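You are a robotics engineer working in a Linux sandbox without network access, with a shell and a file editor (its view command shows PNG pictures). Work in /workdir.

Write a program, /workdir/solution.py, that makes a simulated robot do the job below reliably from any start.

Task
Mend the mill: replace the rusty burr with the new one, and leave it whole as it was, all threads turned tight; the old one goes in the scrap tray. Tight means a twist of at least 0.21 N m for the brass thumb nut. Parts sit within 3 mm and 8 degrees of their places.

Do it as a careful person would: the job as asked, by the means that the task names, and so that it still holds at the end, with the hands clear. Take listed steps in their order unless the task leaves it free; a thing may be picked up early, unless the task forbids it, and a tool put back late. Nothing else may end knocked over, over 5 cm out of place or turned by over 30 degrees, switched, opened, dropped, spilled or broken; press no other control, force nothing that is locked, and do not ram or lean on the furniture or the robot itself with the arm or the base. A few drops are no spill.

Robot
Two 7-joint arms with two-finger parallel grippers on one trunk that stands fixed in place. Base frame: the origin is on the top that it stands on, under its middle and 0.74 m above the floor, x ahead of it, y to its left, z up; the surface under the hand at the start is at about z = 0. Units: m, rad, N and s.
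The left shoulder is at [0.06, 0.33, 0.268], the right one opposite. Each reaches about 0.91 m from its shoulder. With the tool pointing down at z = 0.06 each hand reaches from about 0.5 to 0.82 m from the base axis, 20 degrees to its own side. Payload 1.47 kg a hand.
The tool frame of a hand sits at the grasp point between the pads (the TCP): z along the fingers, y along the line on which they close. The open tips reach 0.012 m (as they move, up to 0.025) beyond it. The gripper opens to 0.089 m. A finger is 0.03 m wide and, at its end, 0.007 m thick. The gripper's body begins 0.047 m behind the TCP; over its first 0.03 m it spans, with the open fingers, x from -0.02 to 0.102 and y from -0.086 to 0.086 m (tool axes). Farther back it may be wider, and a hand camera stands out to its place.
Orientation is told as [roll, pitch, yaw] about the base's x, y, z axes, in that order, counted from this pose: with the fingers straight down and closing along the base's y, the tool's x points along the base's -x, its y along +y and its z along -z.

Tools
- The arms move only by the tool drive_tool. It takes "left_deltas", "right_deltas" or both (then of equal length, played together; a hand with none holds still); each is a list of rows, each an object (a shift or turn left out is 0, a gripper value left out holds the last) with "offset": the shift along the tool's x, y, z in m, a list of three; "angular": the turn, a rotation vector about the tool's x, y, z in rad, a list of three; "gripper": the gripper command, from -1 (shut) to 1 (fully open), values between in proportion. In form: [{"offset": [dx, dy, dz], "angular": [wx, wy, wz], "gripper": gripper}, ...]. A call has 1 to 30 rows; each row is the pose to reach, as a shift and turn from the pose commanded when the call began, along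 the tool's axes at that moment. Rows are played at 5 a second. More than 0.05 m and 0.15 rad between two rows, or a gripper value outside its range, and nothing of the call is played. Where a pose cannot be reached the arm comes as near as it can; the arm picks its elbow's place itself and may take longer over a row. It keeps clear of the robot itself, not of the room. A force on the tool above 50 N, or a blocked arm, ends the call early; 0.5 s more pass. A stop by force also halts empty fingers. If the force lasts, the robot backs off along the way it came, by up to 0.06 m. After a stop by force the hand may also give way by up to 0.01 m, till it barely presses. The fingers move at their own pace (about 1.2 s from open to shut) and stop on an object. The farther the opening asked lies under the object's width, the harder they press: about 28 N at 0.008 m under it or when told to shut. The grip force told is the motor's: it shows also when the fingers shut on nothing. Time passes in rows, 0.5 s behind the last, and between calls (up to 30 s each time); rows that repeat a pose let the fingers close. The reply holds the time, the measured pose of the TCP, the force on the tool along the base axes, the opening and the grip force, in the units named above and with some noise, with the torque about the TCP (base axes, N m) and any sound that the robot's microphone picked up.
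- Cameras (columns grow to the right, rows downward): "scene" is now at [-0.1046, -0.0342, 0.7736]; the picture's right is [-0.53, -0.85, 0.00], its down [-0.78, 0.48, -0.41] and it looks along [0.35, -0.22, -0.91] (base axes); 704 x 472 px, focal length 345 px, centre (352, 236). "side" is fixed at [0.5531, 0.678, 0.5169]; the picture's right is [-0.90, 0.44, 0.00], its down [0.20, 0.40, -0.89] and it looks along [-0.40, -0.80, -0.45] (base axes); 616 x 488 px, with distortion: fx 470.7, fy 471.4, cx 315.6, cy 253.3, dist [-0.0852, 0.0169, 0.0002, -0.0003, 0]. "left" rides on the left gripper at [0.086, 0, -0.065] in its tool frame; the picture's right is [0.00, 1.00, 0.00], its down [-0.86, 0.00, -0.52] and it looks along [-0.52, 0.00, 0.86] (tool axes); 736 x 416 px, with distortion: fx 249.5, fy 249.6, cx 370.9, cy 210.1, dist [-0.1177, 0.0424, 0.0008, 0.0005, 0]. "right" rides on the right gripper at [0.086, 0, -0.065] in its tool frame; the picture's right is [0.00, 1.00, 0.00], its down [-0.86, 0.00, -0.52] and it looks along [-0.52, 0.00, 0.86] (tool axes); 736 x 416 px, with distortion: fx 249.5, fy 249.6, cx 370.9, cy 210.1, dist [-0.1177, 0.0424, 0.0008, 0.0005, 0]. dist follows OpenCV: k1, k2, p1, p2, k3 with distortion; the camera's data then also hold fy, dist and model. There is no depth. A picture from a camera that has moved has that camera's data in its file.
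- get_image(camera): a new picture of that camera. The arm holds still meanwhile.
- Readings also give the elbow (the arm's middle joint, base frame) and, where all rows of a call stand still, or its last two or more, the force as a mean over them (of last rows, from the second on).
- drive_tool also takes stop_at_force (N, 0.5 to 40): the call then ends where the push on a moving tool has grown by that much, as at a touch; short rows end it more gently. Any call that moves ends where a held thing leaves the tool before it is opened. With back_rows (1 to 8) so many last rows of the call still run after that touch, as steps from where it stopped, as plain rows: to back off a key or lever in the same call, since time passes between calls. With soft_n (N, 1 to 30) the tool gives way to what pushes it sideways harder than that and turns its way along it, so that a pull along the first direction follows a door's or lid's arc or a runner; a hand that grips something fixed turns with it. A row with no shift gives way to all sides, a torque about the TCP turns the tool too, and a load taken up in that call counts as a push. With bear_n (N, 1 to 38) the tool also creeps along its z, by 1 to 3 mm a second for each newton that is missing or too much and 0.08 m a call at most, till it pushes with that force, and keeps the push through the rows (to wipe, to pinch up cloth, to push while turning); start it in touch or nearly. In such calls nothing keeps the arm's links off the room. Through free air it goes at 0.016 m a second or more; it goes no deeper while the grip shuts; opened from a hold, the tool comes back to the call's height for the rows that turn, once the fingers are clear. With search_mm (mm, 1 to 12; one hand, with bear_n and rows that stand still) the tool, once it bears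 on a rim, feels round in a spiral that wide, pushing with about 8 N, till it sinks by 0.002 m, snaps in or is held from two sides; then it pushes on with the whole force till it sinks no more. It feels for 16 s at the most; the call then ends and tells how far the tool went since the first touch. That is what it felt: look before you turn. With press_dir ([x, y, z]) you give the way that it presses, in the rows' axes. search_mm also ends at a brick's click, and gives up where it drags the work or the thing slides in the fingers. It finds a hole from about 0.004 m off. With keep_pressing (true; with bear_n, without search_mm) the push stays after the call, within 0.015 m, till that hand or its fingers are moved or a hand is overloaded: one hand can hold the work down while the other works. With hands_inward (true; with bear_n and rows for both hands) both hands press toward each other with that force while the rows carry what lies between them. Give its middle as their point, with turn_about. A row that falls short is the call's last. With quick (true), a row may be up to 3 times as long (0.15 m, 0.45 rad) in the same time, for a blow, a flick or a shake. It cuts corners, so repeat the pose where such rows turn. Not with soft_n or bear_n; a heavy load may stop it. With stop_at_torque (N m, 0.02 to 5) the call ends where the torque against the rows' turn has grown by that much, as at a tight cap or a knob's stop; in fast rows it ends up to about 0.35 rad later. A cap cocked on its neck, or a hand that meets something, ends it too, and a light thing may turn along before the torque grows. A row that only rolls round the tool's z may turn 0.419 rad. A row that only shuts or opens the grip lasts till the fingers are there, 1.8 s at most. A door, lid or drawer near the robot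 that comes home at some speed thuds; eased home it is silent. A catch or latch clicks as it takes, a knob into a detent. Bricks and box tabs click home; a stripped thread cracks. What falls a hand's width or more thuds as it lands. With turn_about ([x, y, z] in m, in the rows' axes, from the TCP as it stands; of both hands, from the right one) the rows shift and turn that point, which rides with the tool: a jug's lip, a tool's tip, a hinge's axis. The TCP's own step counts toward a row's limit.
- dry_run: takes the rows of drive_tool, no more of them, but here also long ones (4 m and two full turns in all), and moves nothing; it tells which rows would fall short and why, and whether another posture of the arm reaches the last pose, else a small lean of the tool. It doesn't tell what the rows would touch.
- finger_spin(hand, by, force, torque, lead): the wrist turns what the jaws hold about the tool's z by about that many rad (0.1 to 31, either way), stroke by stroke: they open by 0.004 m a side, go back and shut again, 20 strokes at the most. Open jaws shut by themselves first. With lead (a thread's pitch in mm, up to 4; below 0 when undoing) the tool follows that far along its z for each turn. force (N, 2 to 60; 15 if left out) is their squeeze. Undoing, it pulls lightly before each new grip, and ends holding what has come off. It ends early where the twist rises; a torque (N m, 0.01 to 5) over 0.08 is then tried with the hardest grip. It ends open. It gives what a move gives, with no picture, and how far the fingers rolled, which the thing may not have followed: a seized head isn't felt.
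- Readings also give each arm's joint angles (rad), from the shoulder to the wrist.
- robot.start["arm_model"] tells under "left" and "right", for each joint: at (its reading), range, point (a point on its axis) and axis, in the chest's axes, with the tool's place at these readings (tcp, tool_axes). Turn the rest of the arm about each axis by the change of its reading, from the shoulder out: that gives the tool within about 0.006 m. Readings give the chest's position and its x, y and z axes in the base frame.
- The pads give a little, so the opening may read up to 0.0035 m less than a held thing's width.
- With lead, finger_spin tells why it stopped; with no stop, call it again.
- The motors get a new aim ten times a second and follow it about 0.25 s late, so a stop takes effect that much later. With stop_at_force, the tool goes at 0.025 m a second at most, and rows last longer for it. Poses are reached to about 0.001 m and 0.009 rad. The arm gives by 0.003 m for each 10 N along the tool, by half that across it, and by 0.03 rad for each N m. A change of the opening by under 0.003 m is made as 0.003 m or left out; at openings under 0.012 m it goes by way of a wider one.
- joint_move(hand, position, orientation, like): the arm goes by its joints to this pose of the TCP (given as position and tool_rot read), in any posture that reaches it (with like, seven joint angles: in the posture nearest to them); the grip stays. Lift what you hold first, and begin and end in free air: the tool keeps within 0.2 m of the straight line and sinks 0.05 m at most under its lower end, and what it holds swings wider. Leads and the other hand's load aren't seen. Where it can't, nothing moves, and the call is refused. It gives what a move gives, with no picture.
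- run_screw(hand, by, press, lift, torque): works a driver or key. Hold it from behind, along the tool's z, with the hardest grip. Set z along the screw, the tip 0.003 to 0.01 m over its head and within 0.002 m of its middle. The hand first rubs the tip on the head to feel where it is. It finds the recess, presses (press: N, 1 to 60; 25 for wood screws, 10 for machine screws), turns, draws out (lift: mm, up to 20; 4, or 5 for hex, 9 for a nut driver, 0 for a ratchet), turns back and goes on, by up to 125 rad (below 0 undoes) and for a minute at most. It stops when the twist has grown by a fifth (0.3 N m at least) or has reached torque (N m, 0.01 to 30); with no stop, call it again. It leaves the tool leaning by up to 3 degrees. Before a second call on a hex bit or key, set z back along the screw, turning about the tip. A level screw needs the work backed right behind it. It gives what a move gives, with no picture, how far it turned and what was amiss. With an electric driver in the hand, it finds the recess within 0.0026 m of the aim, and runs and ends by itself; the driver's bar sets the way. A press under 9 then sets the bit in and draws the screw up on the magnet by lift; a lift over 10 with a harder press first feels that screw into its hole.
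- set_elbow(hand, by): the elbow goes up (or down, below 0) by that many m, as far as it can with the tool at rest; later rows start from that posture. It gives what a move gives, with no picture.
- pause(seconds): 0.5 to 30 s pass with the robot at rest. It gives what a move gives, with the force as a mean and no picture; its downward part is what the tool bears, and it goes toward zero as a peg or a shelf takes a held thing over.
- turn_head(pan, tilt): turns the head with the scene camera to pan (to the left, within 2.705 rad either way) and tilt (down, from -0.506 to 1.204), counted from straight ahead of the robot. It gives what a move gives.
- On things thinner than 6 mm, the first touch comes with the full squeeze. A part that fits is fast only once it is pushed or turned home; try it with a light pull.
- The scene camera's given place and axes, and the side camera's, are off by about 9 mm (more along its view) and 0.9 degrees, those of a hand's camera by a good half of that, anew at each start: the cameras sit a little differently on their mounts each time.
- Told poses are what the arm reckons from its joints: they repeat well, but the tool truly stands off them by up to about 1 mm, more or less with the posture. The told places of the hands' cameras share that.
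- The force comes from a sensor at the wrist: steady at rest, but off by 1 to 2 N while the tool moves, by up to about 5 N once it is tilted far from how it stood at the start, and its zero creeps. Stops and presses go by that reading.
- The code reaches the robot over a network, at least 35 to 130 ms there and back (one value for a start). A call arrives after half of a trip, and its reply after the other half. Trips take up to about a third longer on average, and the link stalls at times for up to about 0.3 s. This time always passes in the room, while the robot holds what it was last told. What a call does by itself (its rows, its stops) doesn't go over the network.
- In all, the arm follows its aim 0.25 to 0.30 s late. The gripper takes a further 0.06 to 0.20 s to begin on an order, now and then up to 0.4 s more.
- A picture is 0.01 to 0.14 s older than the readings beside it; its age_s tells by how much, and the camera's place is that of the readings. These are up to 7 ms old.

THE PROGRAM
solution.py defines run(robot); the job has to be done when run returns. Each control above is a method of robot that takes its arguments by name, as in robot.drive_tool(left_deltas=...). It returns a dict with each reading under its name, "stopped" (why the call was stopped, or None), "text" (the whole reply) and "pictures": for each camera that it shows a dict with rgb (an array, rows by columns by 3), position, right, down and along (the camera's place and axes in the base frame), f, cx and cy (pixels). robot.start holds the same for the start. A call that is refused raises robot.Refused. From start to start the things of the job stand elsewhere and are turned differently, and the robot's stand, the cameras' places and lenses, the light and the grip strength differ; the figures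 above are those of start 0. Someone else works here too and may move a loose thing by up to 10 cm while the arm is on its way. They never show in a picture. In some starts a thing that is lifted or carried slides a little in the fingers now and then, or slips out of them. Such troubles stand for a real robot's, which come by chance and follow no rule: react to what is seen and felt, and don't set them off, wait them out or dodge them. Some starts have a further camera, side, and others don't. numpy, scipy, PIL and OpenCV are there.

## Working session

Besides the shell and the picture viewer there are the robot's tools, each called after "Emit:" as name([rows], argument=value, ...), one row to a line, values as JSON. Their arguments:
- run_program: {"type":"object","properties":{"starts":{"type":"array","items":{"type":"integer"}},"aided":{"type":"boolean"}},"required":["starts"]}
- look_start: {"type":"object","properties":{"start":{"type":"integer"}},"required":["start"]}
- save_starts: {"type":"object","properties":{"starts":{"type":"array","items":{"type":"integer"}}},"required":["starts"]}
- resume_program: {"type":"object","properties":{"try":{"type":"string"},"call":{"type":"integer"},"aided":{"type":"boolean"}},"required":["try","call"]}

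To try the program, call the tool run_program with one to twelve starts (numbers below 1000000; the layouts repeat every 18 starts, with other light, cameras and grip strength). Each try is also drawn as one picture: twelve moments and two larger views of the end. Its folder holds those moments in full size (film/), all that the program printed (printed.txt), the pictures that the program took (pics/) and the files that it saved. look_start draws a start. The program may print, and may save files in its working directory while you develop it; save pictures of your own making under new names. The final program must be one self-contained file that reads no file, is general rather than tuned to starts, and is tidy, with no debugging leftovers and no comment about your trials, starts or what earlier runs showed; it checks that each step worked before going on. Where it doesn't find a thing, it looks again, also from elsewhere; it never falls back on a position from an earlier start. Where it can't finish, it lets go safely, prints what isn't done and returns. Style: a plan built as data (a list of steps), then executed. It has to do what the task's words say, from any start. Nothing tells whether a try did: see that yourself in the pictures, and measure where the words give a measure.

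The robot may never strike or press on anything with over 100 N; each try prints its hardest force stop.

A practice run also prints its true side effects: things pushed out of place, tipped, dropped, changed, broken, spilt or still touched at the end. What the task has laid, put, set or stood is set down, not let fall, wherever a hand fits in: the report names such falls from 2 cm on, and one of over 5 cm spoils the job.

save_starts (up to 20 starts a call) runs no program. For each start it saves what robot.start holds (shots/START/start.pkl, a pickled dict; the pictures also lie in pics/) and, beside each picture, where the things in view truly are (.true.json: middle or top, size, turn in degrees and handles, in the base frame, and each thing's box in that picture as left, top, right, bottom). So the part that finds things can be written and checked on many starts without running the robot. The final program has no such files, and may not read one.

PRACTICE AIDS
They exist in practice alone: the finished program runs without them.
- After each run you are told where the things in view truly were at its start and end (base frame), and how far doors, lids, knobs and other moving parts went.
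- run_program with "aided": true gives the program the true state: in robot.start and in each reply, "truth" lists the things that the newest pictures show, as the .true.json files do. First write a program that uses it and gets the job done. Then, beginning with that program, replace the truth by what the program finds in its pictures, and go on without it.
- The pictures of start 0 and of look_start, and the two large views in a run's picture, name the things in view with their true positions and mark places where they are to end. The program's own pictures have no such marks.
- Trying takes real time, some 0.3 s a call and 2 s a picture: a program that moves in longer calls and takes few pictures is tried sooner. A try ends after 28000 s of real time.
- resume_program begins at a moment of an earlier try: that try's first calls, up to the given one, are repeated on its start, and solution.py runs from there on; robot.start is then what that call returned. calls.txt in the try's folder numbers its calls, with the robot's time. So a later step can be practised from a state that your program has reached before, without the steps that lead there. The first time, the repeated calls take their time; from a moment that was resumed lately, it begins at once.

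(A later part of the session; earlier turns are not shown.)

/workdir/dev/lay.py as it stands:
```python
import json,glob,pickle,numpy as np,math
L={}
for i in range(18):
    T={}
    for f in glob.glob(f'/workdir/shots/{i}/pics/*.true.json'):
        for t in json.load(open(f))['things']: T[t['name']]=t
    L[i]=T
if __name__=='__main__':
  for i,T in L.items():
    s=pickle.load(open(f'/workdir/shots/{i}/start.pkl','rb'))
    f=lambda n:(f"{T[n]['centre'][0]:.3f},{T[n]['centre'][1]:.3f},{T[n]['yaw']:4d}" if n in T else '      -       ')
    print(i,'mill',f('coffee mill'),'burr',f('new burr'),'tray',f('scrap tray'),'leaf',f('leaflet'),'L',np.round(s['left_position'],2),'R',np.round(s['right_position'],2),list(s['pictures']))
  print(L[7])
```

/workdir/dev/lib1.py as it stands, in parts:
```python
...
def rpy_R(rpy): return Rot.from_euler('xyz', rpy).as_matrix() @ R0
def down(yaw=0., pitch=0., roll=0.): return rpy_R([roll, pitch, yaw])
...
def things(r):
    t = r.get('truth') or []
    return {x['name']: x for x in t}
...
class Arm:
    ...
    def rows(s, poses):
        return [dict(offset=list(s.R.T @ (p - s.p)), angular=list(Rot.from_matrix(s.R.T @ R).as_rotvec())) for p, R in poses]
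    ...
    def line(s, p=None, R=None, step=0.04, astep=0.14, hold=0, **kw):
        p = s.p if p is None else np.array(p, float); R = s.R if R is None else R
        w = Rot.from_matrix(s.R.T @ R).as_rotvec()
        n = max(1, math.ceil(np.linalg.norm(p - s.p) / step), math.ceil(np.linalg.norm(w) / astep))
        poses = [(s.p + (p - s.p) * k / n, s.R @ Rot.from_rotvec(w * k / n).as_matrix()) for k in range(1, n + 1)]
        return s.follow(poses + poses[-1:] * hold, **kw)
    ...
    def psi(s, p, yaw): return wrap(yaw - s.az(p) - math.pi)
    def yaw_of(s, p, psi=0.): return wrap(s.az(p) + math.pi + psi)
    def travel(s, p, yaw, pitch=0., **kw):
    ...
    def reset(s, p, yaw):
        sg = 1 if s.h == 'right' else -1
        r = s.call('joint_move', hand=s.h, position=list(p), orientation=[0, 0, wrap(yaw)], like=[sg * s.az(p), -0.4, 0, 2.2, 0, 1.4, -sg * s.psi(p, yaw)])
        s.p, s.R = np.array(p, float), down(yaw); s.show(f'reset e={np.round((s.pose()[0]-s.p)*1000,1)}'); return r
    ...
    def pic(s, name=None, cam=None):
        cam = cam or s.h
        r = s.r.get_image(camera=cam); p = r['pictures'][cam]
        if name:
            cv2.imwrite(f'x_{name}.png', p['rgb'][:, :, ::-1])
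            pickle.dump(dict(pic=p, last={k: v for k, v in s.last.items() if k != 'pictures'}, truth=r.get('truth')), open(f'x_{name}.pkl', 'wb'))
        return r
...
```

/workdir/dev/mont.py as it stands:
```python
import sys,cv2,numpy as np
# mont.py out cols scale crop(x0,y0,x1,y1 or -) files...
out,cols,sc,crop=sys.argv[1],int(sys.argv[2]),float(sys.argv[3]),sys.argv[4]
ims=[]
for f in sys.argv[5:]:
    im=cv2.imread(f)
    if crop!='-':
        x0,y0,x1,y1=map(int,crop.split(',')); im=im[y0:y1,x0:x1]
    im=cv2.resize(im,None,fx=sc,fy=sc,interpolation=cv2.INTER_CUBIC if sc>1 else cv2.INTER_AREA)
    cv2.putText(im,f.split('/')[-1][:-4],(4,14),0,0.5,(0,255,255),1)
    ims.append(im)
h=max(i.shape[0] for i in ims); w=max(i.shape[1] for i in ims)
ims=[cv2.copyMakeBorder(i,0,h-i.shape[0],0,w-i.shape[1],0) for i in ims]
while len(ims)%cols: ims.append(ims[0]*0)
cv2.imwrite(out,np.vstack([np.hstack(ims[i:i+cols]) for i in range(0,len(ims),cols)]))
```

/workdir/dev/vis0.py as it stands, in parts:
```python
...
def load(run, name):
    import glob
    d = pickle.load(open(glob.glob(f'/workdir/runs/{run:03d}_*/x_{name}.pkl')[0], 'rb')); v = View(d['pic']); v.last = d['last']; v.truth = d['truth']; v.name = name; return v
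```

```bash
cd /workdir && sed -i 's/:4d}/:4.0f}/' dev/lay.py && python dev/lay.py
```

```text
0 mill 0.198,-0.071, -47 burr 0.274,-0.233,-103 tray 0.240,-0.490, -90 leaf 0.533,0.096, -97 L [ 0.39 -0.05  0.3 ] R [ 0.38 -0.52  0.4 ] ['scene', 'right', 'left', 'side']
1 mill 0.293,0.072, -88 burr 0.421,-0.060,  48 tray 0.340,-0.240, -90 leaf 0.525,0.313, -92 L [0.37 0.12 0.34] R [ 0.35 -0.18  0.34] ['scene', 'right', 'left', 'side']
2 mill 0.383,-0.267, -77 burr 0.249,-0.294,  53 tray 0.340,-0.490, -90 leaf 0.587,0.058,-103 L [ 0.39 -0.05  0.3 ] R [ 0.37 -0.47  0.41] ['scene', 'right', 'left', 'side']
3 mill 0.188,0.016, -92 burr 0.308,-0.008, 117 tray 0.336,-0.176,-146 leaf       -        L [0.38 0.11 0.4 ] R [ 0.36 -0.15  0.39] ['scene', 'right', 'left', 'side']
4 mill 0.135,-0.149, -41 burr 0.364,-0.373,  16 tray 0.309,-0.474, 175 leaf 0.531,0.166, -99 L [ 0.39 -0.03  0.42] R [ 0.38 -0.51  0.34] ['scene', 'right', 'left', 'side']
5 mill 0.313,-0.210,-142 burr 0.257,-0.413,  84 tray 0.290,-0.540, -90 leaf 0.583,-0.025, -83 L [ 0.32 -0.04  0.37] R [ 0.42 -0.51  0.39] ['scene', 'right', 'left', 'side']
6 mill 0.320,-0.196,-103 burr 0.400,-0.402,-144 tray 0.263,-0.446, 125 leaf 0.598,0.012, -85 L [ 0.39 -0.04  0.34] R [ 0.35 -0.46  0.36] ['scene', 'right', 'left', 'side']
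7 mill 0.309,-0.104, -75 burr 0.368,-0.341,  75 tray 0.340,-0.490, -90 leaf 0.588,0.157,-104 L [ 0.39 -0.02  0.4 ] R [ 0.37 -0.45  0.4 ] ['scene', 'right', 'left', 'side']
8 mill 0.118,-0.130,-100 burr 0.250,-0.256, 115 tray 0.240,-0.390, -90 leaf       -        L [ 0.39 -0.01  0.42] R [ 0.37 -0.52  0.37] ['scene', 'right', 'left', 'side']
9 mill 0.219,-0.236, -61 burr 0.184,-0.436,  61 tray 0.330,-0.442,  84 leaf 0.487,0.097, -78 L [ 0.32 -0.05  0.41] R [ 0.34 -0.43  0.4 ] ['scene', 'right', 'left', 'side']
10 mill 0.220,-0.151, -85 burr 0.297,-0.397,-163 tray 0.396,-0.268, 124 leaf 0.618,0.123,-110 L [ 0.39 -0.07  0.34] R [ 0.37 -0.52  0.33] ['scene', 'right', 'left', 'side']
11 mill 0.217,0.079, -68 burr 0.141,-0.188,-163 tray 0.352,-0.096,  99 leaf 0.565,0.382,-104 L [0.37 0.14 0.36] R [ 0.37 -0.14  0.38] ['scene', 'right', 'left', 'side']
12 mill 0.251,0.067, -48 burr 0.387,0.093, -99 tray 0.340,-0.140, -90 leaf       -        L [0.34 0.19 0.41] R [ 0.38 -0.07  0.42] ['scene', 'right', 'left', 'side']
13 mill 0.214,-0.029, -98 burr 0.171,-0.249, -81 tray 0.240,-0.490, -90 leaf 0.479,0.213, -90 L [ 0.46 -0.02  0.36] R [ 0.33 -0.46  0.37] ['scene', 'right', 'left', 'side']
14 mill 0.213,-0.078, -72 burr 0.086,-0.193,  90 tray       -        leaf 0.487,0.189,-102 L [ 0.39 -0.01  0.41] R [ 0.44 -0.5   0.38] ['scene', 'right', 'left', 'side']
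15 mill 0.229,0.060,-105 burr 0.394,0.186,-110 tray 0.290,-0.190, -90 leaf       -        L [0.34 0.19 0.39] R [ 0.37 -0.13  0.35] ['scene', 'right', 'left', 'side']
16 mill 0.375,-0.208, -93 burr 0.329,-0.336,-113 tray 0.290,-0.440, -90 leaf       -        L [ 0.32 -0.02  0.43] R [ 0.37 -0.51  0.41] ['scene', 'right', 'left', 'side']
17 mill 0.220,0.079, -45 burr 0.413,0.054, -11 tray 0.340,-0.140, -90 leaf 0.507,0.467,-107 L [0.33 0.21 0.37] R [ 0.37 -0.13  0.42] ['scene', 'right', 'left', 'side']
{'coffee mill': {'name': 'coffee mill', 'centre': [0.309, -0.104, 0.083], 'size': [0.132, 0.132, 0.165], 'yaw': -75.0, 'tilt': 0, 'foot_top_z': [0.0, 0.165], 'box': [248, -3, 372, 124]}, 'new burr': {'name': 'new burr', 'centre': [0.368, -0.341, 0.029], 'size': [0.042, 0.042, 0.057], 'yaw': 75.0, 'tilt': 0, 'foot_top_z': [0.0, 0.057], 'box': [171, 94, 210, 121]}, 'mill crank': {'name': 'mill crank', 'centre': [0.318, -0.141, 0.161], 'size': [0.106, 0.033, 0.042], 'yaw': -75.0, 'tilt': 0, 'foot_top_z': [0.14, 0.182], 'box': [216, 50, 317, 102]}, 'brass thumb nut': {'name': 'brass thumb nut', 'centre': [0.309, -0.104, 0.162], 'size': [0.03, 0.03, 0.017], 'yaw': -75.0, 'tilt': 0, 'foot_top_z': [0.154, 0.171], 'box': [280, 50, 313, 82]}, 'rusty burr': {'name': 'rusty burr', 'centre': [0.309, -0.104, 0.123], 'size': [0.042, 0.042, 0.057], 'yaw': -75.0, 'tilt': 0, 'foot_top_z': [0.094, 0.151], 'box': [303, 47, 327, 83]}, 'scrap': {'name': 'scrap', 'top': [0.34, -0.49, 0.004], 'size': [0.114, 0.094], 'yaw': -90.0}, 'scrap tray': {'name': 'scrap tray', 'centre': [0.34, -0.49, 0.013], 'size': [0.12, 0.1, 0.025], 'yaw': -90.0, 'tilt': 0, 'foot_top_z': [0.0, 0.025], 'box': [27, 50, 155, 124]}, 'leaflet': {'name': 'leaflet', 'centre': [0.588, 0.157, 0.133], 'size': [0.42, 0.193, 0.265],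 'yaw': -104.0, 'tilt': 0, 'foot_top_z': [0.0, 0.265], 'box': [343, 146, 606, 359]}}
```

```bash
cd /workdir && cat > dev/e10.py <<'E'
def dry(a, poses, tag):
    r = a.r.dry_run(**{a.h + '_deltas': a.rows(poses)})
    ok = 'every row is in reach' in r['text']
    LOG.append(f"DRY {tag}: {r['text']} || {[(k, v) for k, v in r.items() if k not in ('text', 'truth', 'pictures')]}")
    return ok
LOG = []
def run(robot):
    import io, contextlib
    buf = io.StringIO()
    try:
        with contextlib.redirect_stdout(buf): body(robot)
    except Exception as e: print('EXC', repr(e)[:200])
    open('log.txt', 'w').write(buf.getvalue() + '\n'.join(LOG))
def body(robot):
    a = Arm(robot, 'right'); l = Arm(robot, 'left')
    T = things(robot.start)
    l.line([l.p[0], l.p[1], 0.44]); l.travel([0.3, 0.5, 0.44], l.yaw_of([0.3, 0.5], l.psi(l.p, 0)))
    a.line([a.p[0], a.p[1], 0.40])
    a.reset([0.40, -0.25, 0.38], math.pi)
    for i, (x, y, yaw) in enumerate([(0.40, -0.25, math.pi), (0.36, -0.5, math.pi - 0.5), (0.2, -0.55, 1.3), (0.36, 0.05, math.pi + 0.3), (0.25, 0.16, -1.2)]):
        a.travel([x, y, 0.38], yaw); T.update(things(a.pic(f's{i}')))
    m = np.array(T['coffee mill']['centre'][:2]); M = lambda z: [m[0], m[1], z]
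    a.travel(M(0.30), a.yaw_of(m), grip=0.05); T.update(things(a.pic('m0'))); m = np.array(T['coffee mill']['centre'][:2])
    a.travel(M(0.24), a.yaw_of(m)); T.update(things(a.pic('m1'))); m = np.array(T['coffee mill']['centre'][:2])
    for z in (0.24, 0.18):
        for sg in (1, -1):
            dry(a, [(np.array(M(z)), down(a.yaw_of(m, sg * k * 0.28))) for k in range(11)], f'roll {z} {sg}')
    a.travel(M(0.24), a.yaw_of(m, 1.7)); a.pic('m2')
    a.travel(M(0.24), a.yaw_of(m, -1.7)); T.update(things(a.pic('m3'))); m = np.array(T['coffee mill']['centre'][:2])
    a.line(M(0.21)); a.pic('m4')
    a.travel(M(0.21), a.yaw_of(m, 0)); a.pic('m5')
    a.line(M(0.26))
    S = np.array(T['scrap tray']['centre'][:2])
    a.travel([*S, 0.26], a.yaw_of(S)); a.pic('t0')
    B = np.array(T['new burr']['centre'][:2])
    a.travel([*B, 0.26], a.yaw_of(B)); T.update(things(a.pic('b0'))); B = np.array(T['new burr']['centre'][:2])
    for pitch in (0, 0.15, 0.3, 0.45, -0.3):
        R = down(a.yaw_of(B), pitch)
        ok = dry(a, [(np.array([*B, z]), R) for z in (0.24, 0.2, 0.16, 0.12, 0.09, 0.07, 0.056)], f'burr {pitch}')
        if ok: break
    if ok:
        a.line([*B, 0.22], R); a.line([*B, 0.16], stop_at_force=10); T.update(things(a.pic('b1'))); B = np.array(T['new burr']['centre'][:2])
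        if np.linalg.norm(B - m) > 0.16:
            a.line([*B, 0.10]); a.pic('b2')
        a.line([*B, 0.26])
E
cat dev/lib1.py dev/e10.py > solution.py
```

```text
(no output)
```

Emit:
run_program(starts=[4,8,9,11,13,14], aided=true)

```text
start 4: the program ran to its end; ended at 61 s after 43 calls; force stops 0; side effects: none; picture: runs/011_start4/film.png
truly, at the start (base frame, m): coffee mill middle [0.135, -0.149, 0.083], turned -41.0 degrees; new burr middle [0.364, -0.373, 0.029], turned 16.0 degrees; mill crank middle [0.165, -0.174, 0.161], turned -41.0 degrees; brass thumb nut middle [0.135, -0.149, 0.162], turned -41.0 degrees; rusty burr middle [0.135, -0.149, 0.123], turned -41.0 degrees; scrap top [0.309, -0.474, 0.004], turned 175.0 degrees; scrap tray middle [0.309, -0.474, 0.013], turned 175.0 degrees; leaflet middle [0.531, 0.166, 0.133], turned -99.0 degrees
truly, at the end (base frame, m): coffee mill middle [0.135, -0.149, 0.083], turned -41.0 degrees; new burr middle [0.364, -0.373, 0.029], turned 16.0 degrees; mill crank middle [0.165, -0.174, 0.161], turned -41.0 degrees; brass thumb nut middle [0.135, -0.149, 0.162], turned -41.0 degrees; rusty burr middle [0.135, -0.149, 0.123], turned -41.0 degrees; scrap top [0.309, -0.474, 0.004], turned 175.0 degrees; scrap tray middle [0.309, -0.474, 0.013], turned 175.0 degrees

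start 8: the program ran to its end; ended at 61 s after 43 calls; force stops 0; side effects: none; picture: runs/011_start8/film.png
truly, at the start (base frame, m): coffee mill middle [0.118, -0.13, 0.083], turned -100.0 degrees; new burr middle [0.25, -0.256, 0.029], turned 115.0 degrees; mill crank middle [0.111, -0.168, 0.161], turned -100.0 degrees; brass thumb nut middle [0.118, -0.13, 0.162], turned -100.0 degrees; rusty burr middle [0.118, -0.13, 0.123], turned -100.0 degrees; scrap top [0.24, -0.39, 0.004], turned -90.0 degrees; scrap tray middle [0.24, -0.39, 0.013], turned -90.0 degrees
truly, at the end (base frame, m): coffee mill middle [0.118, -0.13, 0.083], turned -100.0 degrees; new burr middle [0.25, -0.256, 0.029], turned 115.0 degrees; mill crank middle [0.111, -0.168, 0.161], turned -100.0 degrees; brass thumb nut middle [0.118, -0.13, 0.162], turned -100.0 degrees; rusty burr middle [0.118, -0.13, 0.123], turned -100.0 degrees; scrap top [0.24, -0.39, 0.004], turned -90.0 degrees; scrap tray middle [0.24, -0.39, 0.013], turned -90.0 degrees

start 9: the program ran to its end; ended at 61 s after 43 calls; force stops 0; side effects: none; picture: runs/011_start9/film.png
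truly, at the start (base frame, m): coffee mill middle [0.219, -0.236, 0.083], turned -61.0 degrees; new burr middle [0.184, -0.436, 0.029], turned 61.0 degrees; mill crank middle [0.238, -0.27, 0.161], turned -61.0 degrees; brass thumb nut middle [0.219, -0.236, 0.162], turned -61.0 degrees; rusty burr middle [0.219, -0.236, 0.123], turned -61.0 degrees; scrap top [0.33, -0.442, 0.004], turned 84.0 degrees; scrap tray middle [0.33, -0.442, 0.013], turned 84.0 degrees; leaflet middle [0.487, 0.097, 0.133], turned -78.0 degrees
truly, at the end (base frame, m): coffee mill middle [0.219, -0.236, 0.083], turned -61.0 degrees; new burr middle [0.109, -0.43, 0.029], turned 67.0 degrees; mill crank middle [0.238, -0.27, 0.161], turned -61.0 degrees; brass thumb nut middle [0.219, -0.236, 0.162], turned -61.0 degrees; rusty burr middle [0.219, -0.236, 0.123], turned -61.0 degrees; scrap top [0.33, -0.442, 0.004], turned 84.0 degrees; scrap tray middle [0.33, -0.442, 0.013], turned 84.0 degrees

start 11: the program ran to its end; ended at 55 s after 43 calls; force stops 0; side effects: none; picture: runs/011_start11/film.png
truly, at the start (base frame, m): coffee mill middle [0.217, 0.079, 0.083], turned -68.0 degrees; new burr middle [0.141, -0.188, 0.029], turned -163.0 degrees; mill crank middle [0.232, 0.043, 0.161], turned -68.0 degrees; brass thumb nut middle [0.217, 0.079, 0.162], turned -68.0 degrees; rusty burr middle [0.217, 0.079, 0.123], turned -68.0 degrees; scrap top [0.352, -0.096, 0.004], turned 99.0 degrees; scrap tray middle [0.352, -0.096, 0.013], turned 99.0 degrees; leaflet middle [0.565, 0.382, 0.133], turned -104.0 degrees
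truly, at the end (base frame, m): coffee mill middle [0.217, 0.079, 0.083], turned -68.0 degrees; new burr middle [0.141, -0.188, 0.029], turned -163.0 degrees; mill crank middle [0.232, 0.043, 0.161], turned -68.0 degrees; brass thumb nut middle [0.217, 0.079, 0.162], turned -68.0 degrees; rusty burr middle [0.217, 0.079, 0.123], turned -68.0 degrees; scrap top [0.352, -0.096, 0.004], turned 99.0 degrees; scrap tray middle [0.352, -0.096, 0.013], turned 99.0 degrees

start 13: the program ran to its end; ended at 60 s after 47 calls; force stops 0; side effects: none; picture: runs/011_start13/film.png
truly, at the start (base frame, m): coffee mill middle [0.214, -0.029, 0.083], turned -98.0 degrees; new burr middle [0.171, -0.249, 0.029], turned -81.0 degrees; mill crank middle [0.208, -0.068, 0.161], turned -98.0 degrees; brass thumb nut middle [0.214, -0.029, 0.162], turned -98.0 degrees; rusty burr middle [0.214, -0.029, 0.123], turned -98.0 degrees; scrap top [0.24, -0.49, 0.004], turned -90.0 degrees; leaflet middle [0.479, 0.213, 0.133], turned -90.0 degrees; scrap tray middle [0.24, -0.49, 0.013], turned -90.0 degrees
truly, at the end (base frame, m): coffee mill middle [0.214, -0.029, 0.083], turned -98.0 degrees; new burr middle [0.171, -0.249, 0.029], turned -81.0 degrees; mill crank middle [0.208, -0.068, 0.161], turned -98.0 degrees; brass thumb nut middle [0.214, -0.029, 0.162], turned -98.0 degrees; rusty burr middle [0.214, -0.029, 0.123], turned -98.0 degrees; scrap top [0.24, -0.49, 0.004], turned -90.0 degrees; scrap tray middle [0.24, -0.49, 0.013], turned -90.0 degrees

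start 14: the program ran to its end; ended at 55 s after 47 calls; force stops 0; side effects: none; picture: runs/011_start14/film.png
truly, at the start (base frame, m): coffee mill middle [0.213, -0.078, 0.083], turned -72.0 degrees; new burr middle [0.086, -0.193, 0.029], turned 90.0 degrees; mill crank middle [0.225, -0.115, 0.161], turned -72.0 degrees; brass thumb nut middle [0.213, -0.078, 0.162], turned -72.0 degrees; rusty burr middle [0.213, -0.078, 0.123], turned -72.0 degrees; scrap top [0.262, -0.276, 0.004], turned 92.0 degrees; leaflet middle [0.487, 0.189, 0.133], turned -102.0 degrees
truly, at the end (base frame, m): coffee mill middle [0.213, -0.078, 0.083], turned -72.0 degrees; new burr middle [0.086, -0.193, 0.029], turned 90.0 degrees; mill crank middle [0.225, -0.115, 0.161], turned -72.0 degrees; brass thumb nut middle [0.213, -0.078, 0.162], turned -72.0 degrees; rusty burr middle [0.213, -0.078, 0.123], turned -72.0 degrees; scrap top [0.262, -0.276, 0.004], turned 92.0 degrees; scrap tray middle [0.262, -0.276, 0.013], turned 92.0 degrees
```

```bash
ls /workdir/runs
```

```text
002_start0
003_start7
004_start7
005_start7
006_start7
007_start7
008_start7
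009_start7
010_start7
011_start11
011_start13
011_start14
011_start4
011_start8
011_start9
```

```bash
cd /workdir && for s in 4 8 9 11 13 14; do echo == $s; grep DRY runs/011_start$s/log.txt | sed 's/||.*//' | cut -c1-330; done; grep DRY runs/011_start9/log.txt | tail -1 | cut -c1-900; cat runs/011_start9/printed.txt
```

```text
== 4
DRY roll 0.24 1: every row is in reach 
DRY roll 0.24 -1: every row is in reach 
DRY roll 0.18 1: every row is in reach 
DRY roll 0.18 -1: every row is in reach 
DRY burr 0: every row is in reach 
== 8
DRY roll 0.24 1: every row is in reach 
DRY roll 0.24 -1: every row is in reach 
DRY roll 0.18 1: every row is in reach 
DRY roll 0.18 -1: every row is in reach 
DRY burr 0: every row is in reach 
== 9
DRY roll 0.24 1: every row is in reach 
DRY roll 0.24 -1: every row is in reach 
DRY roll 0.18 1: every row is in reach 
DRY roll 0.18 -1: every row is in reach 
DRY burr 0: every row is in reach 
== 11
DRY roll 0.24 1: every row is in reach 
DRY roll 0.24 -1: every row is in reach 
DRY roll 0.18 1: every row is in reach 
DRY roll 0.18 -1: every row is in reach 
DRY burr 0: every row is in reach 
== 13
DRY roll 0.24 1: every row is in reach 
DRY roll 0.24 -1: every row is in reach 
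DRY roll 0.18 1: every row is in reach 
DRY roll 0.18 -1: every row is in reach 
DRY burr 0: right hand would fall short: row 5, 6, 7 (row 5: joint 2, 4 at its end (1 is at the shoulder); short by 0.011 m and 0.0 rad; another posture of the arm reaches the last pose) 
DRY burr 0.15: right hand would fall short: row 3, 4, 5, 6, 7 (row 3: the arm would meet the robot's body; short by 0.025 m and 0.0 rad; no clear posture reaches the last pose from here; it does with the tool turned by [-0.209, -0.157, -0.035] rad about the base axes) 
DRY burr 0.3: right hand would fall short: row 2, 3, 4, 5, 6, 7 (row 2: the arm would meet the robot's body; short by 0.041 m and 0.017 rad; no clear posture reaches the last pose from here; it does with the tool turned by [-0.244, 0.052, -0.052] rad about the base axes) 
DRY burr 0.45: right hand would fall short: row 1, 2, 3, 4, 5, 6, 7 (row 1: the arm would meet the robot's body; short by 0.006 m and 0.14 rad; no clear posture reaches the last pose from here; it does with the tool turned by [-0.489, 0.105, -0.157] rad about the base axes) 
DRY burr -0.3: every row is in reach 
== 14
DRY roll 0.24 1: every row is in reach 
DRY roll 0.24 -1: every row is in reach 
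DRY roll 0.18 1: every row is in reach 
DRY roll 0.18 -1: every row is in reach 
DRY burr 0: right hand would fall short: row 5, 6, 7 (row 5: joint 2, 4 at its end (1 is at the shoulder); short by 0.01 m and 0.0 rad; another posture of the arm reaches the last pose) 
DRY burr 0.15: right hand would fall short: row 3, 4, 5, 6, 7 (row 3: the arm would meet the robot's body; short by 0.01 m and 0.0 rad; no clear posture reaches the last pose from here; it does with the tool turned by [0.052, 0.262, 0.035] rad about the base axes) 
DRY burr 0.3: right hand would fall short: row 2, 3, 4, 5, 6, 7 (row 2: the arm would meet the robot's body; short by 0.03 m and 0.0 rad; no clear posture reaches the last pose from here; it does with the tool turned by [-0.209, -0.14, -0.052] rad about the base axes) 
DRY burr 0.45: right hand would fall short: row 1, 2, 3, 4, 5, 6, 7 (row 1: the arm would meet the robot's body; short by 0.004 m and 0.105 rad; no clear posture reaches the last pose from here; it does with the tool turned by [-0.419, -0.262, -0.157] rad about the base axes) 
DRY burr -0.3: every row is in reach 
DRY burr 0: every row is in reach || [('stopped', None), ('every row is in reach', '')]
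```

```bash
cd /workdir && python dev/mont.py v/m.png 3 0.75 - runs/011_start9/x_{s0,s1,s2,s3,s4,m0,m1,m2,t0,b0,b1,b2}.png 2>&1 | tail -1; ls runs/011_start9; cut -c1-150 runs/011_start9/log.txt | grep -v DRY | tail -8
```

```text
calls.txt
film
film.png
log.txt
pics
printed.txt
solution.py
x_b0.pkl
x_b0.png
x_b1.pkl
x_b1.png
x_b2.pkl
x_b2.png
x_m0.pkl
x_m0.png
x_m1.pkl
x_m1.png
x_m2.pkl
x_m2.png
x_m3.pkl
x_m3.png
x_m4.pkl
x_m4.png
x_m5.pkl
x_m5.png
x_s0.pkl
x_s0.png
x_s1.pkl
x_s1.png
x_s2.pkl
x_s2.png
x_s3.pkl
x_s3.png
x_s4.pkl
x_s4.png
x_t0.pkl
x_t0.png
[46.6]  e=[ 0.3 -0.5 -0.4] p=[0.2193, -0.2365, 0.2096] r=[0.0, 0.003, -2.606] F=[-0.3, 0.3, 0.1] T=[-0.05, -0.03, 0.0] w=0.05 gf=0.1 q37=0.29,-0.311 
[47.8]  e=[ 0.4 -0.8 -0.1] p=[0.2194, -0.2368, 0.2599] r=[0.0, 0.003, -2.609] F=[0.2, 0.2, -0.3] T=[-0.03, 0.03, -0.01] w=0.05 gf=0.1 q37=0.255,-0.318
[50.9]  e=[ 0.1  0.7 -0.3] p=[0.3301, -0.4413, 0.2597] r=[-0.003, -0.002, 2.754] F=[-0.1, 0.2, -0.2] T=[-0.03, -0.03, -0.01] w=0.05 gf=0.0 q37=0.026,-
[53.3]  e=[ 0.4 -0.6  0.5] p=[0.1844, -0.4366, 0.2605] r=[0.0, 0.002, 2.436] F=[-0.1, -0.1, 0.0] T=[0.02, 0.0, -0.01] w=0.05 gf=0.1 q37=-0.054,0.072 
[54.6]  e=[ 0.4 -0.8  0.4] p=[0.1844, -0.4368, 0.2204] r=[0.0, 0.002, 2.436] F=[0.1, 0.2, -0.5] T=[-0.04, 0.02, 0.01] w=0.05 gf=0.0 q37=-0.065,0.072 
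[57.6]  e=[0.2 0.1 0.3] p=[0.1842, -0.4359, 0.1603] r=[0.0, 0.002, 2.436] F=[-0.2, 0.3, 0.0] T=[-0.05, -0.02, 0.0] w=0.05 gf=0.0 q37=-0.08,0.073 
[59.2]  e=[0.7 0.  0.5] p=[0.1847, -0.436, 0.1005] r=[-0.004, 0.002, 2.438] F=[0.1, 0.0, 0.6] T=[0.0, 0.01, 0.01] w=0.05 gf=0.0 q37=-0.789,0.565 
[60.8]  e=[0.  0.3 0.4] p=[0.184, -0.4357, 0.2604] r=[0.002, 0.004, 2.438] F=[-0.8, 0.5, -0.3] T=[-0.07, -0.11, 0.01] w=0.05 gf=0.1 q37=-0.405,0.635 
```

View /workdir/v/m.png

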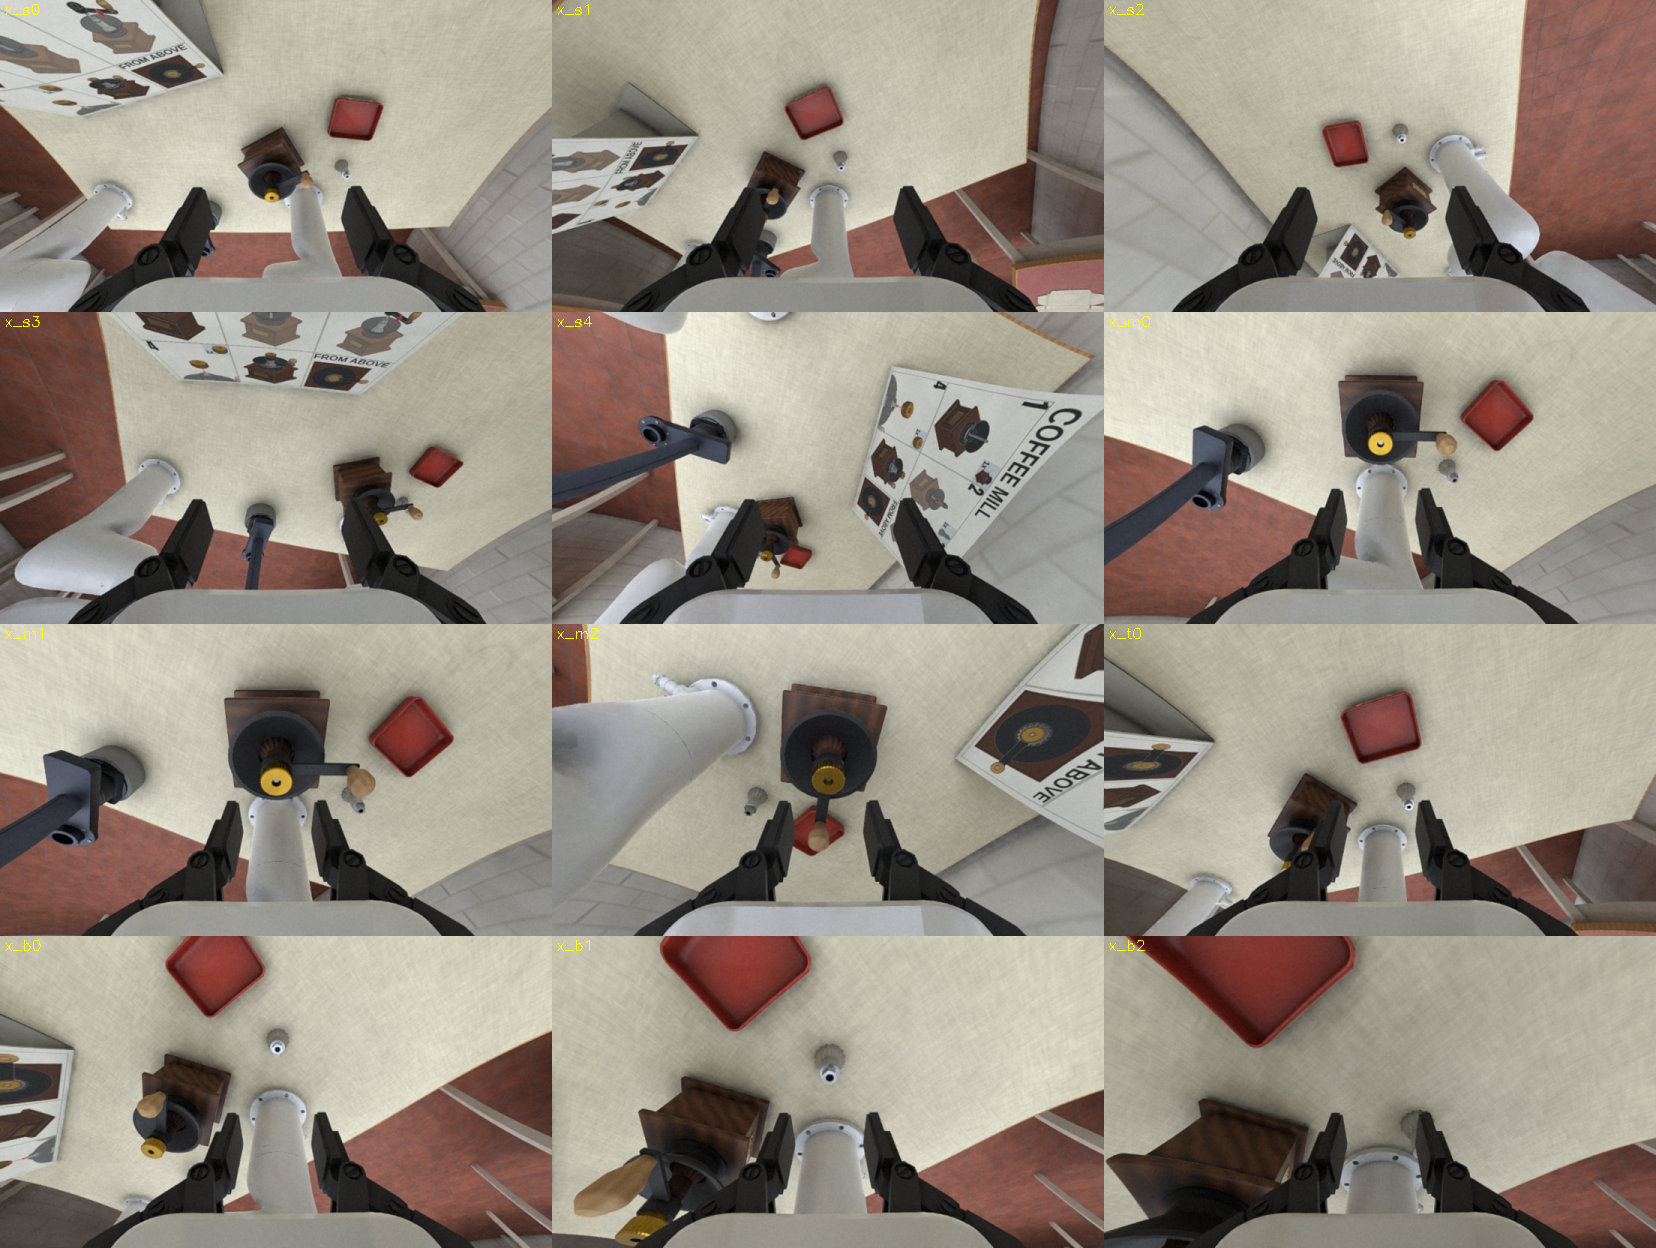

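```bash
cd /workdir/dev && python - <<'E'
import pickle,numpy as np
from lib1 import *
np.set_printoptions(precision=4,suppress=True,linewidth=200)
for i in range(18):
    s=pickle.load(open(f'/workdir/shots/{i}/start.pkl','rb')); p=s['pictures']['right']; R=rpy_R(s['right_tool_rot'])
    print(i, R.T@(np.array(p['position'])-s['right_position']), R.T@p['along'], p['f'],p['cx'],p['cy'],p['rgb'].shape, np.round(s['chest position'],4), s['right_width'])
for st in (4,9,14):
  for n in ('s0','m1'):
    d=pickle.load(open(f'/workdir/runs/011_start{st}/x_{n}.pkl','rb')); p=d['pic']; s=d['last']; R=rpy_R(s['right_tool_rot'])
    print(st,n, R.T@(np.array(p['position'])-s['right_position']), R.T@p['along'], p['f'], [k for k in p])
E
cd ..; python dev/mont.py v/m.png 6 0.37 - $(for i in $(seq 0 17); do echo shots/$i/pics/000_right.png; done)
```

```text
0 [ 0.0858 -0.0006 -0.0648] [-0.5172 -0.0017  0.8558] 249.5 370.9 210.1 (416, 736, 3) [-0.     -0.0002  0.2679] 0.0888
1 [ 0.0863 -0.0008 -0.0652] [-0.5181  0.0021  0.8554] 249.5 370.9 210.1 (416, 736, 3) [ 0.0001 -0.0002  0.268 ] 0.0888
2 [ 0.0861 -0.0008 -0.065 ] [-0.5173  0.0021  0.8558] 249.5 370.9 210.1 (416, 736, 3) [-0.0002 -0.0002  0.2678] 0.0887
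3 [ 0.0857  0.0009 -0.0651] [-0.5167  0.0014  0.8561] 249.5 370.9 210.1 (416, 736, 3) [-0.     0.     0.268] 0.0889
4 [ 0.0865 -0.0007 -0.0651] [-0.5165 -0.0006  0.8562] 249.5 370.9 210.1 (416, 736, 3) [ 0.0001 -0.      0.268 ] 0.0888
5 [ 0.0863 -0.0008 -0.0652] [-0.5173  0.0008  0.8558] 249.5 370.9 210.1 (416, 736, 3) [ 0.     -0.0002  0.268 ] 0.0889
6 [ 0.0869  0.0002 -0.0651] [-0.5169  0.0011  0.8561] 249.5 370.9 210.1 (416, 736, 3) [ 0.0001 -0.0001  0.268 ] 0.0887
7 [ 0.0861 -0.0006 -0.0648] [-0.5157 -0.0005  0.8568] 249.5 370.9 210.1 (416, 736, 3) [0.     0.0001 0.268 ] 0.0889
8 [ 0.0871  0.0002 -0.0652] [-0.5151  0.      0.8571] 249.5 370.9 210.1 (416, 736, 3) [-0.      0.0001  0.268 ] 0.0889
9 [ 0.0863 -0.0008 -0.0648] [-0.5172  0.0016  0.8559] 249.5 370.9 210.1 (416, 736, 3) [ 0.0001 -0.0002  0.268 ] 0.0888
10 [ 0.0863 -0.0006 -0.0651] [-0.5183 -0.0016  0.8552] 249.5 370.9 210.1 (416, 736, 3) [-0.      0.0001  0.268 ] 0.0888
11 [ 0.0864 -0.0007 -0.0651] [-0.5167 -0.0001  0.8562] 249.5 370.9 210.1 (416, 736, 3) [0.0001 0.0001 0.268 ] 0.0888
12 [ 0.0863 -0.0007 -0.0651] [-0.517  -0.0005  0.856 ] 249.5 370.9 210.1 (416, 736, 3) [-0.0001  0.0001  0.2679] 0.0887
13 [ 0.0863  0.0009 -0.065 ] [-0.5184  0.0003  0.8551] 249.5 370.9 210.1 (416, 736, 3) [ 0.     -0.      0.2681] 0.0888
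14 [ 0.0851 -0.0006 -0.0622] [-0.5191  0.0006  0.8547] 249.5 370.9 210.1 (416, 736, 3) [ 0.0002 -0.0001  0.2681] 0.0888
15 [ 0.0857 -0.0006 -0.0649] [-0.518  -0.0012  0.8554] 249.5 370.9 210.1 (416, 736, 3) [-0.0001  0.      0.268 ] 0.0888
16 [ 0.086   0.0006 -0.0652] [-0.5159 -0.0019  0.8566] 249.5 370.9 210.1 (416, 736, 3) [-0.      0.0001  0.2679] 0.0888
17 [ 0.0858 -0.0005 -0.065 ] [-0.5163  0.0003  0.8565] 249.5 370.9 210.1 (416, 736, 3) [ 0.0001 -0.0002  0.2679] 0.0887
4 s0 [ 0.0863  0.0008 -0.0652] [-0.5168  0.0003  0.8562] 249.5 ['position', 'right', 'down', 'along', 'f', 'cx', 'cy', 'fy', 'dist', 'model', 'age_s', 'rgb']
4 m1 [ 0.0854  0.0001 -0.0648] [-0.5169  0.0004  0.8561] 249.5 ['position', 'right', 'down', 'along', 'f', 'cx', 'cy', 'fy', 'dist', 'model', 'age_s', 'rgb']
9 s0 [ 0.0862  0.0007 -0.0651] [-0.5162 -0.0005  0.8565] 249.5 ['position', 'right', 'down', 'along', 'f', 'cx', 'cy', 'fy', 'dist', 'model', 'age_s', 'rgb']
9 m1 [ 0.0856  0.0009 -0.0649] [-0.5153 -0.0012  0.857 ] 249.5 ['position', 'right', 'down', 'along', 'f', 'cx', 'cy', 'fy', 'dist', 'model', 'age_s', 'rgb']
14 s0 [ 0.0845  0.0005 -0.0625] [-0.5147  0.      0.8574] 249.5 ['position', 'right', 'down', 'along', 'f', 'cx', 'cy', 'fy', 'dist', 'model', 'age_s', 'rgb']
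14 m1 [ 0.0841  0.0004 -0.0623] [-0.5153  0.0016  0.857 ] 249.5 ['position', 'right', 'down', 'along', 'f', 'cx', 'cy', 'fy', 'dist', 'model', 'age_s', 'rgb']
```

View /workdir/v/m.png

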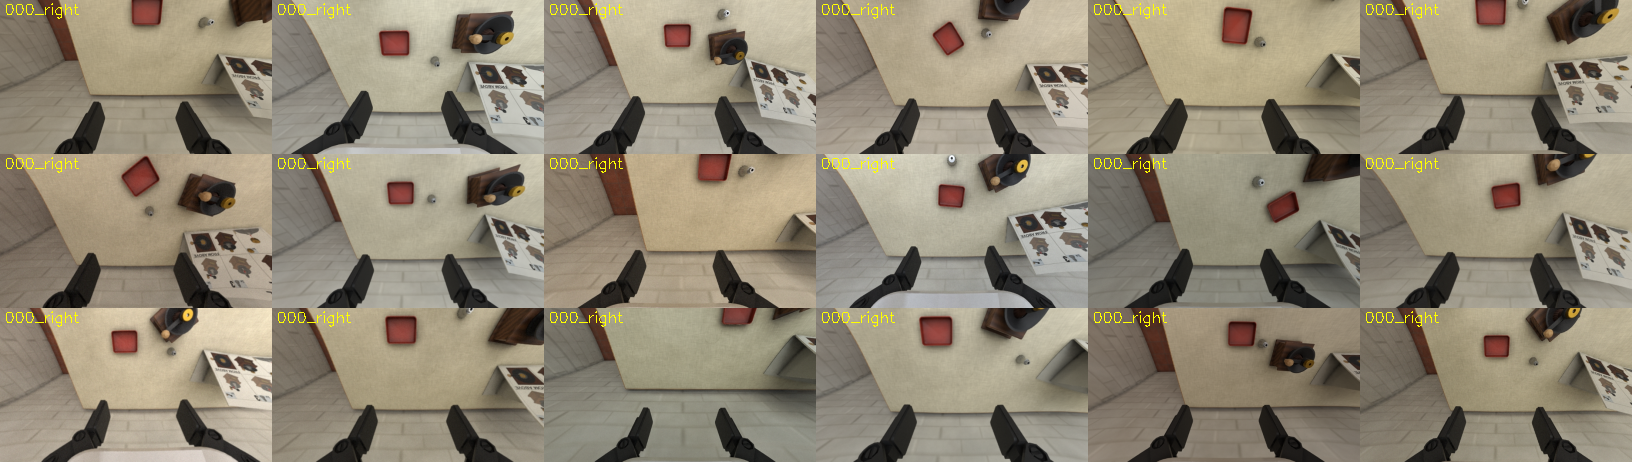

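```bash
cd /workdir/dev && python - <<'E'
import pickle,numpy as np
from lib1 import *
np.set_printoptions(precision=2,suppress=True,linewidth=200)
for st in (9,):
  for n in 's0 s1 s2 s3 s4 m0 m1 m2 m3 m4 m5 t0 b0 b1 b2'.split():
    d=pickle.load(open(f'/workdir/runs/011_start{st}/x_{n}.pkl','rb')); p=d['pic']; s=d['last']; R=rpy_R(s['right_tool_rot'])
    A=np.column_stack([p['right'],p['down'],p['along']])
    if n=='s0': A0=R.T@A
    off=R.T@(np.array(p['position'])-s['right_position'])
    print(n, off*1000, 'rot', Rot.from_matrix((R.T@A)@A0.T).as_rotvec()*1000, 'tcp', np.array(s['right_position'])*1000, 'from cam', (np.array(p['position'])-A@A0.T@[0.086,0,-0.065])*1000, p['age_s'])
E
```

```text
s0 [ 86.21   0.69 -65.06] rot [-0. -0.  0.] tcp [ 399.9 -250.3  379.8] from cam [ 400.1  -250.99  379.86] 0.052
s1 [ 86.52   0.54 -65.14] rot [0.29 0.42 0.24] tcp [ 361.1 -499.3  380. ] from cam [ 361.34 -500.01  380.11] 0.035
s2 [ 86.73  -0.19 -65.  ] rot [-1.31 -2.45 -0.13] tcp [ 200.  -549.6  380.2] from cam [ 199.93 -550.18  380.41] 0.031
s3 [ 85.45   0.1  -64.56] rot [-1.59 -1.92 -5.2 ] tcp [360.9  50.6 379.9] from cam [360.45  49.78 379.62] 0.035
s4 [ 85.59  -0.03 -65.14] rot [-1.03  0.36  0.2 ] tcp [250.3 159.9 380.2] from cam [250.46 159.55 380.31] 0.047
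m0 [ 86.15   0.47 -65.1 ] rot [-0.58 -0.    1.07] tcp [ 219.  -236.9  299.8] from cam [ 219.33 -237.19  299.89] 0.052
m1 [ 85.61   0.87 -64.87] rot [0.05 1.11 1.19] tcp [ 219.5 -236.2  239.9] from cam [ 219.62 -237.03  239.68] 0.051
m2 [ 85.88  -0.46 -64.83] rot [-3.1  -1.58  0.79] tcp [ 219.1 -236.3  240.2] from cam [ 218.98 -236.67  240.16] 0.03
m3 [ 86.64   0.02 -64.94] rot [-0.1  -0.84 -1.08] tcp [ 219.5 -235.7  240.3] from cam [ 219.62 -236.29  240.31] 0.023
m4 [ 86.96   0.33 -65.35] rot [ 0.41 -1.81  1.12] tcp [ 219.2 -236.5  209.7] from cam [ 219.35 -237.35  210.22] 0.053
m5 [ 86.02   0.58 -65.24] rot [-0.29 -0.54  1.26] tcp [ 219.3 -236.5  209.6] from cam [ 219.54 -236.94  209.89] 0.04
t0 [ 86.6    0.58 -64.98] rot [-0.12 -0.08  0.93] tcp [ 330.1 -441.3  259.7] from cam [ 330.45 -442.    259.68] 0.052
b0 [ 86.58   0.32 -65.03] rot [-0.17 -1.88  0.42] tcp [ 184.4 -436.6  260.5] from cam [ 184.55 -437.12  260.69] 0.048
b1 [ 86.85   0.48 -65.03] rot [ 0.1  -1.91  0.14] tcp [ 184.2 -435.9  160.3] from cam [ 184.46 -436.73  160.49] 0.046
b2 [ 86.75   0.74 -65.03] rot [-2.56 -1.59  0.9 ] tcp [ 184.7 -436.   100.5] from cam [ 184.65 -437.05  100.66] 0.037
```

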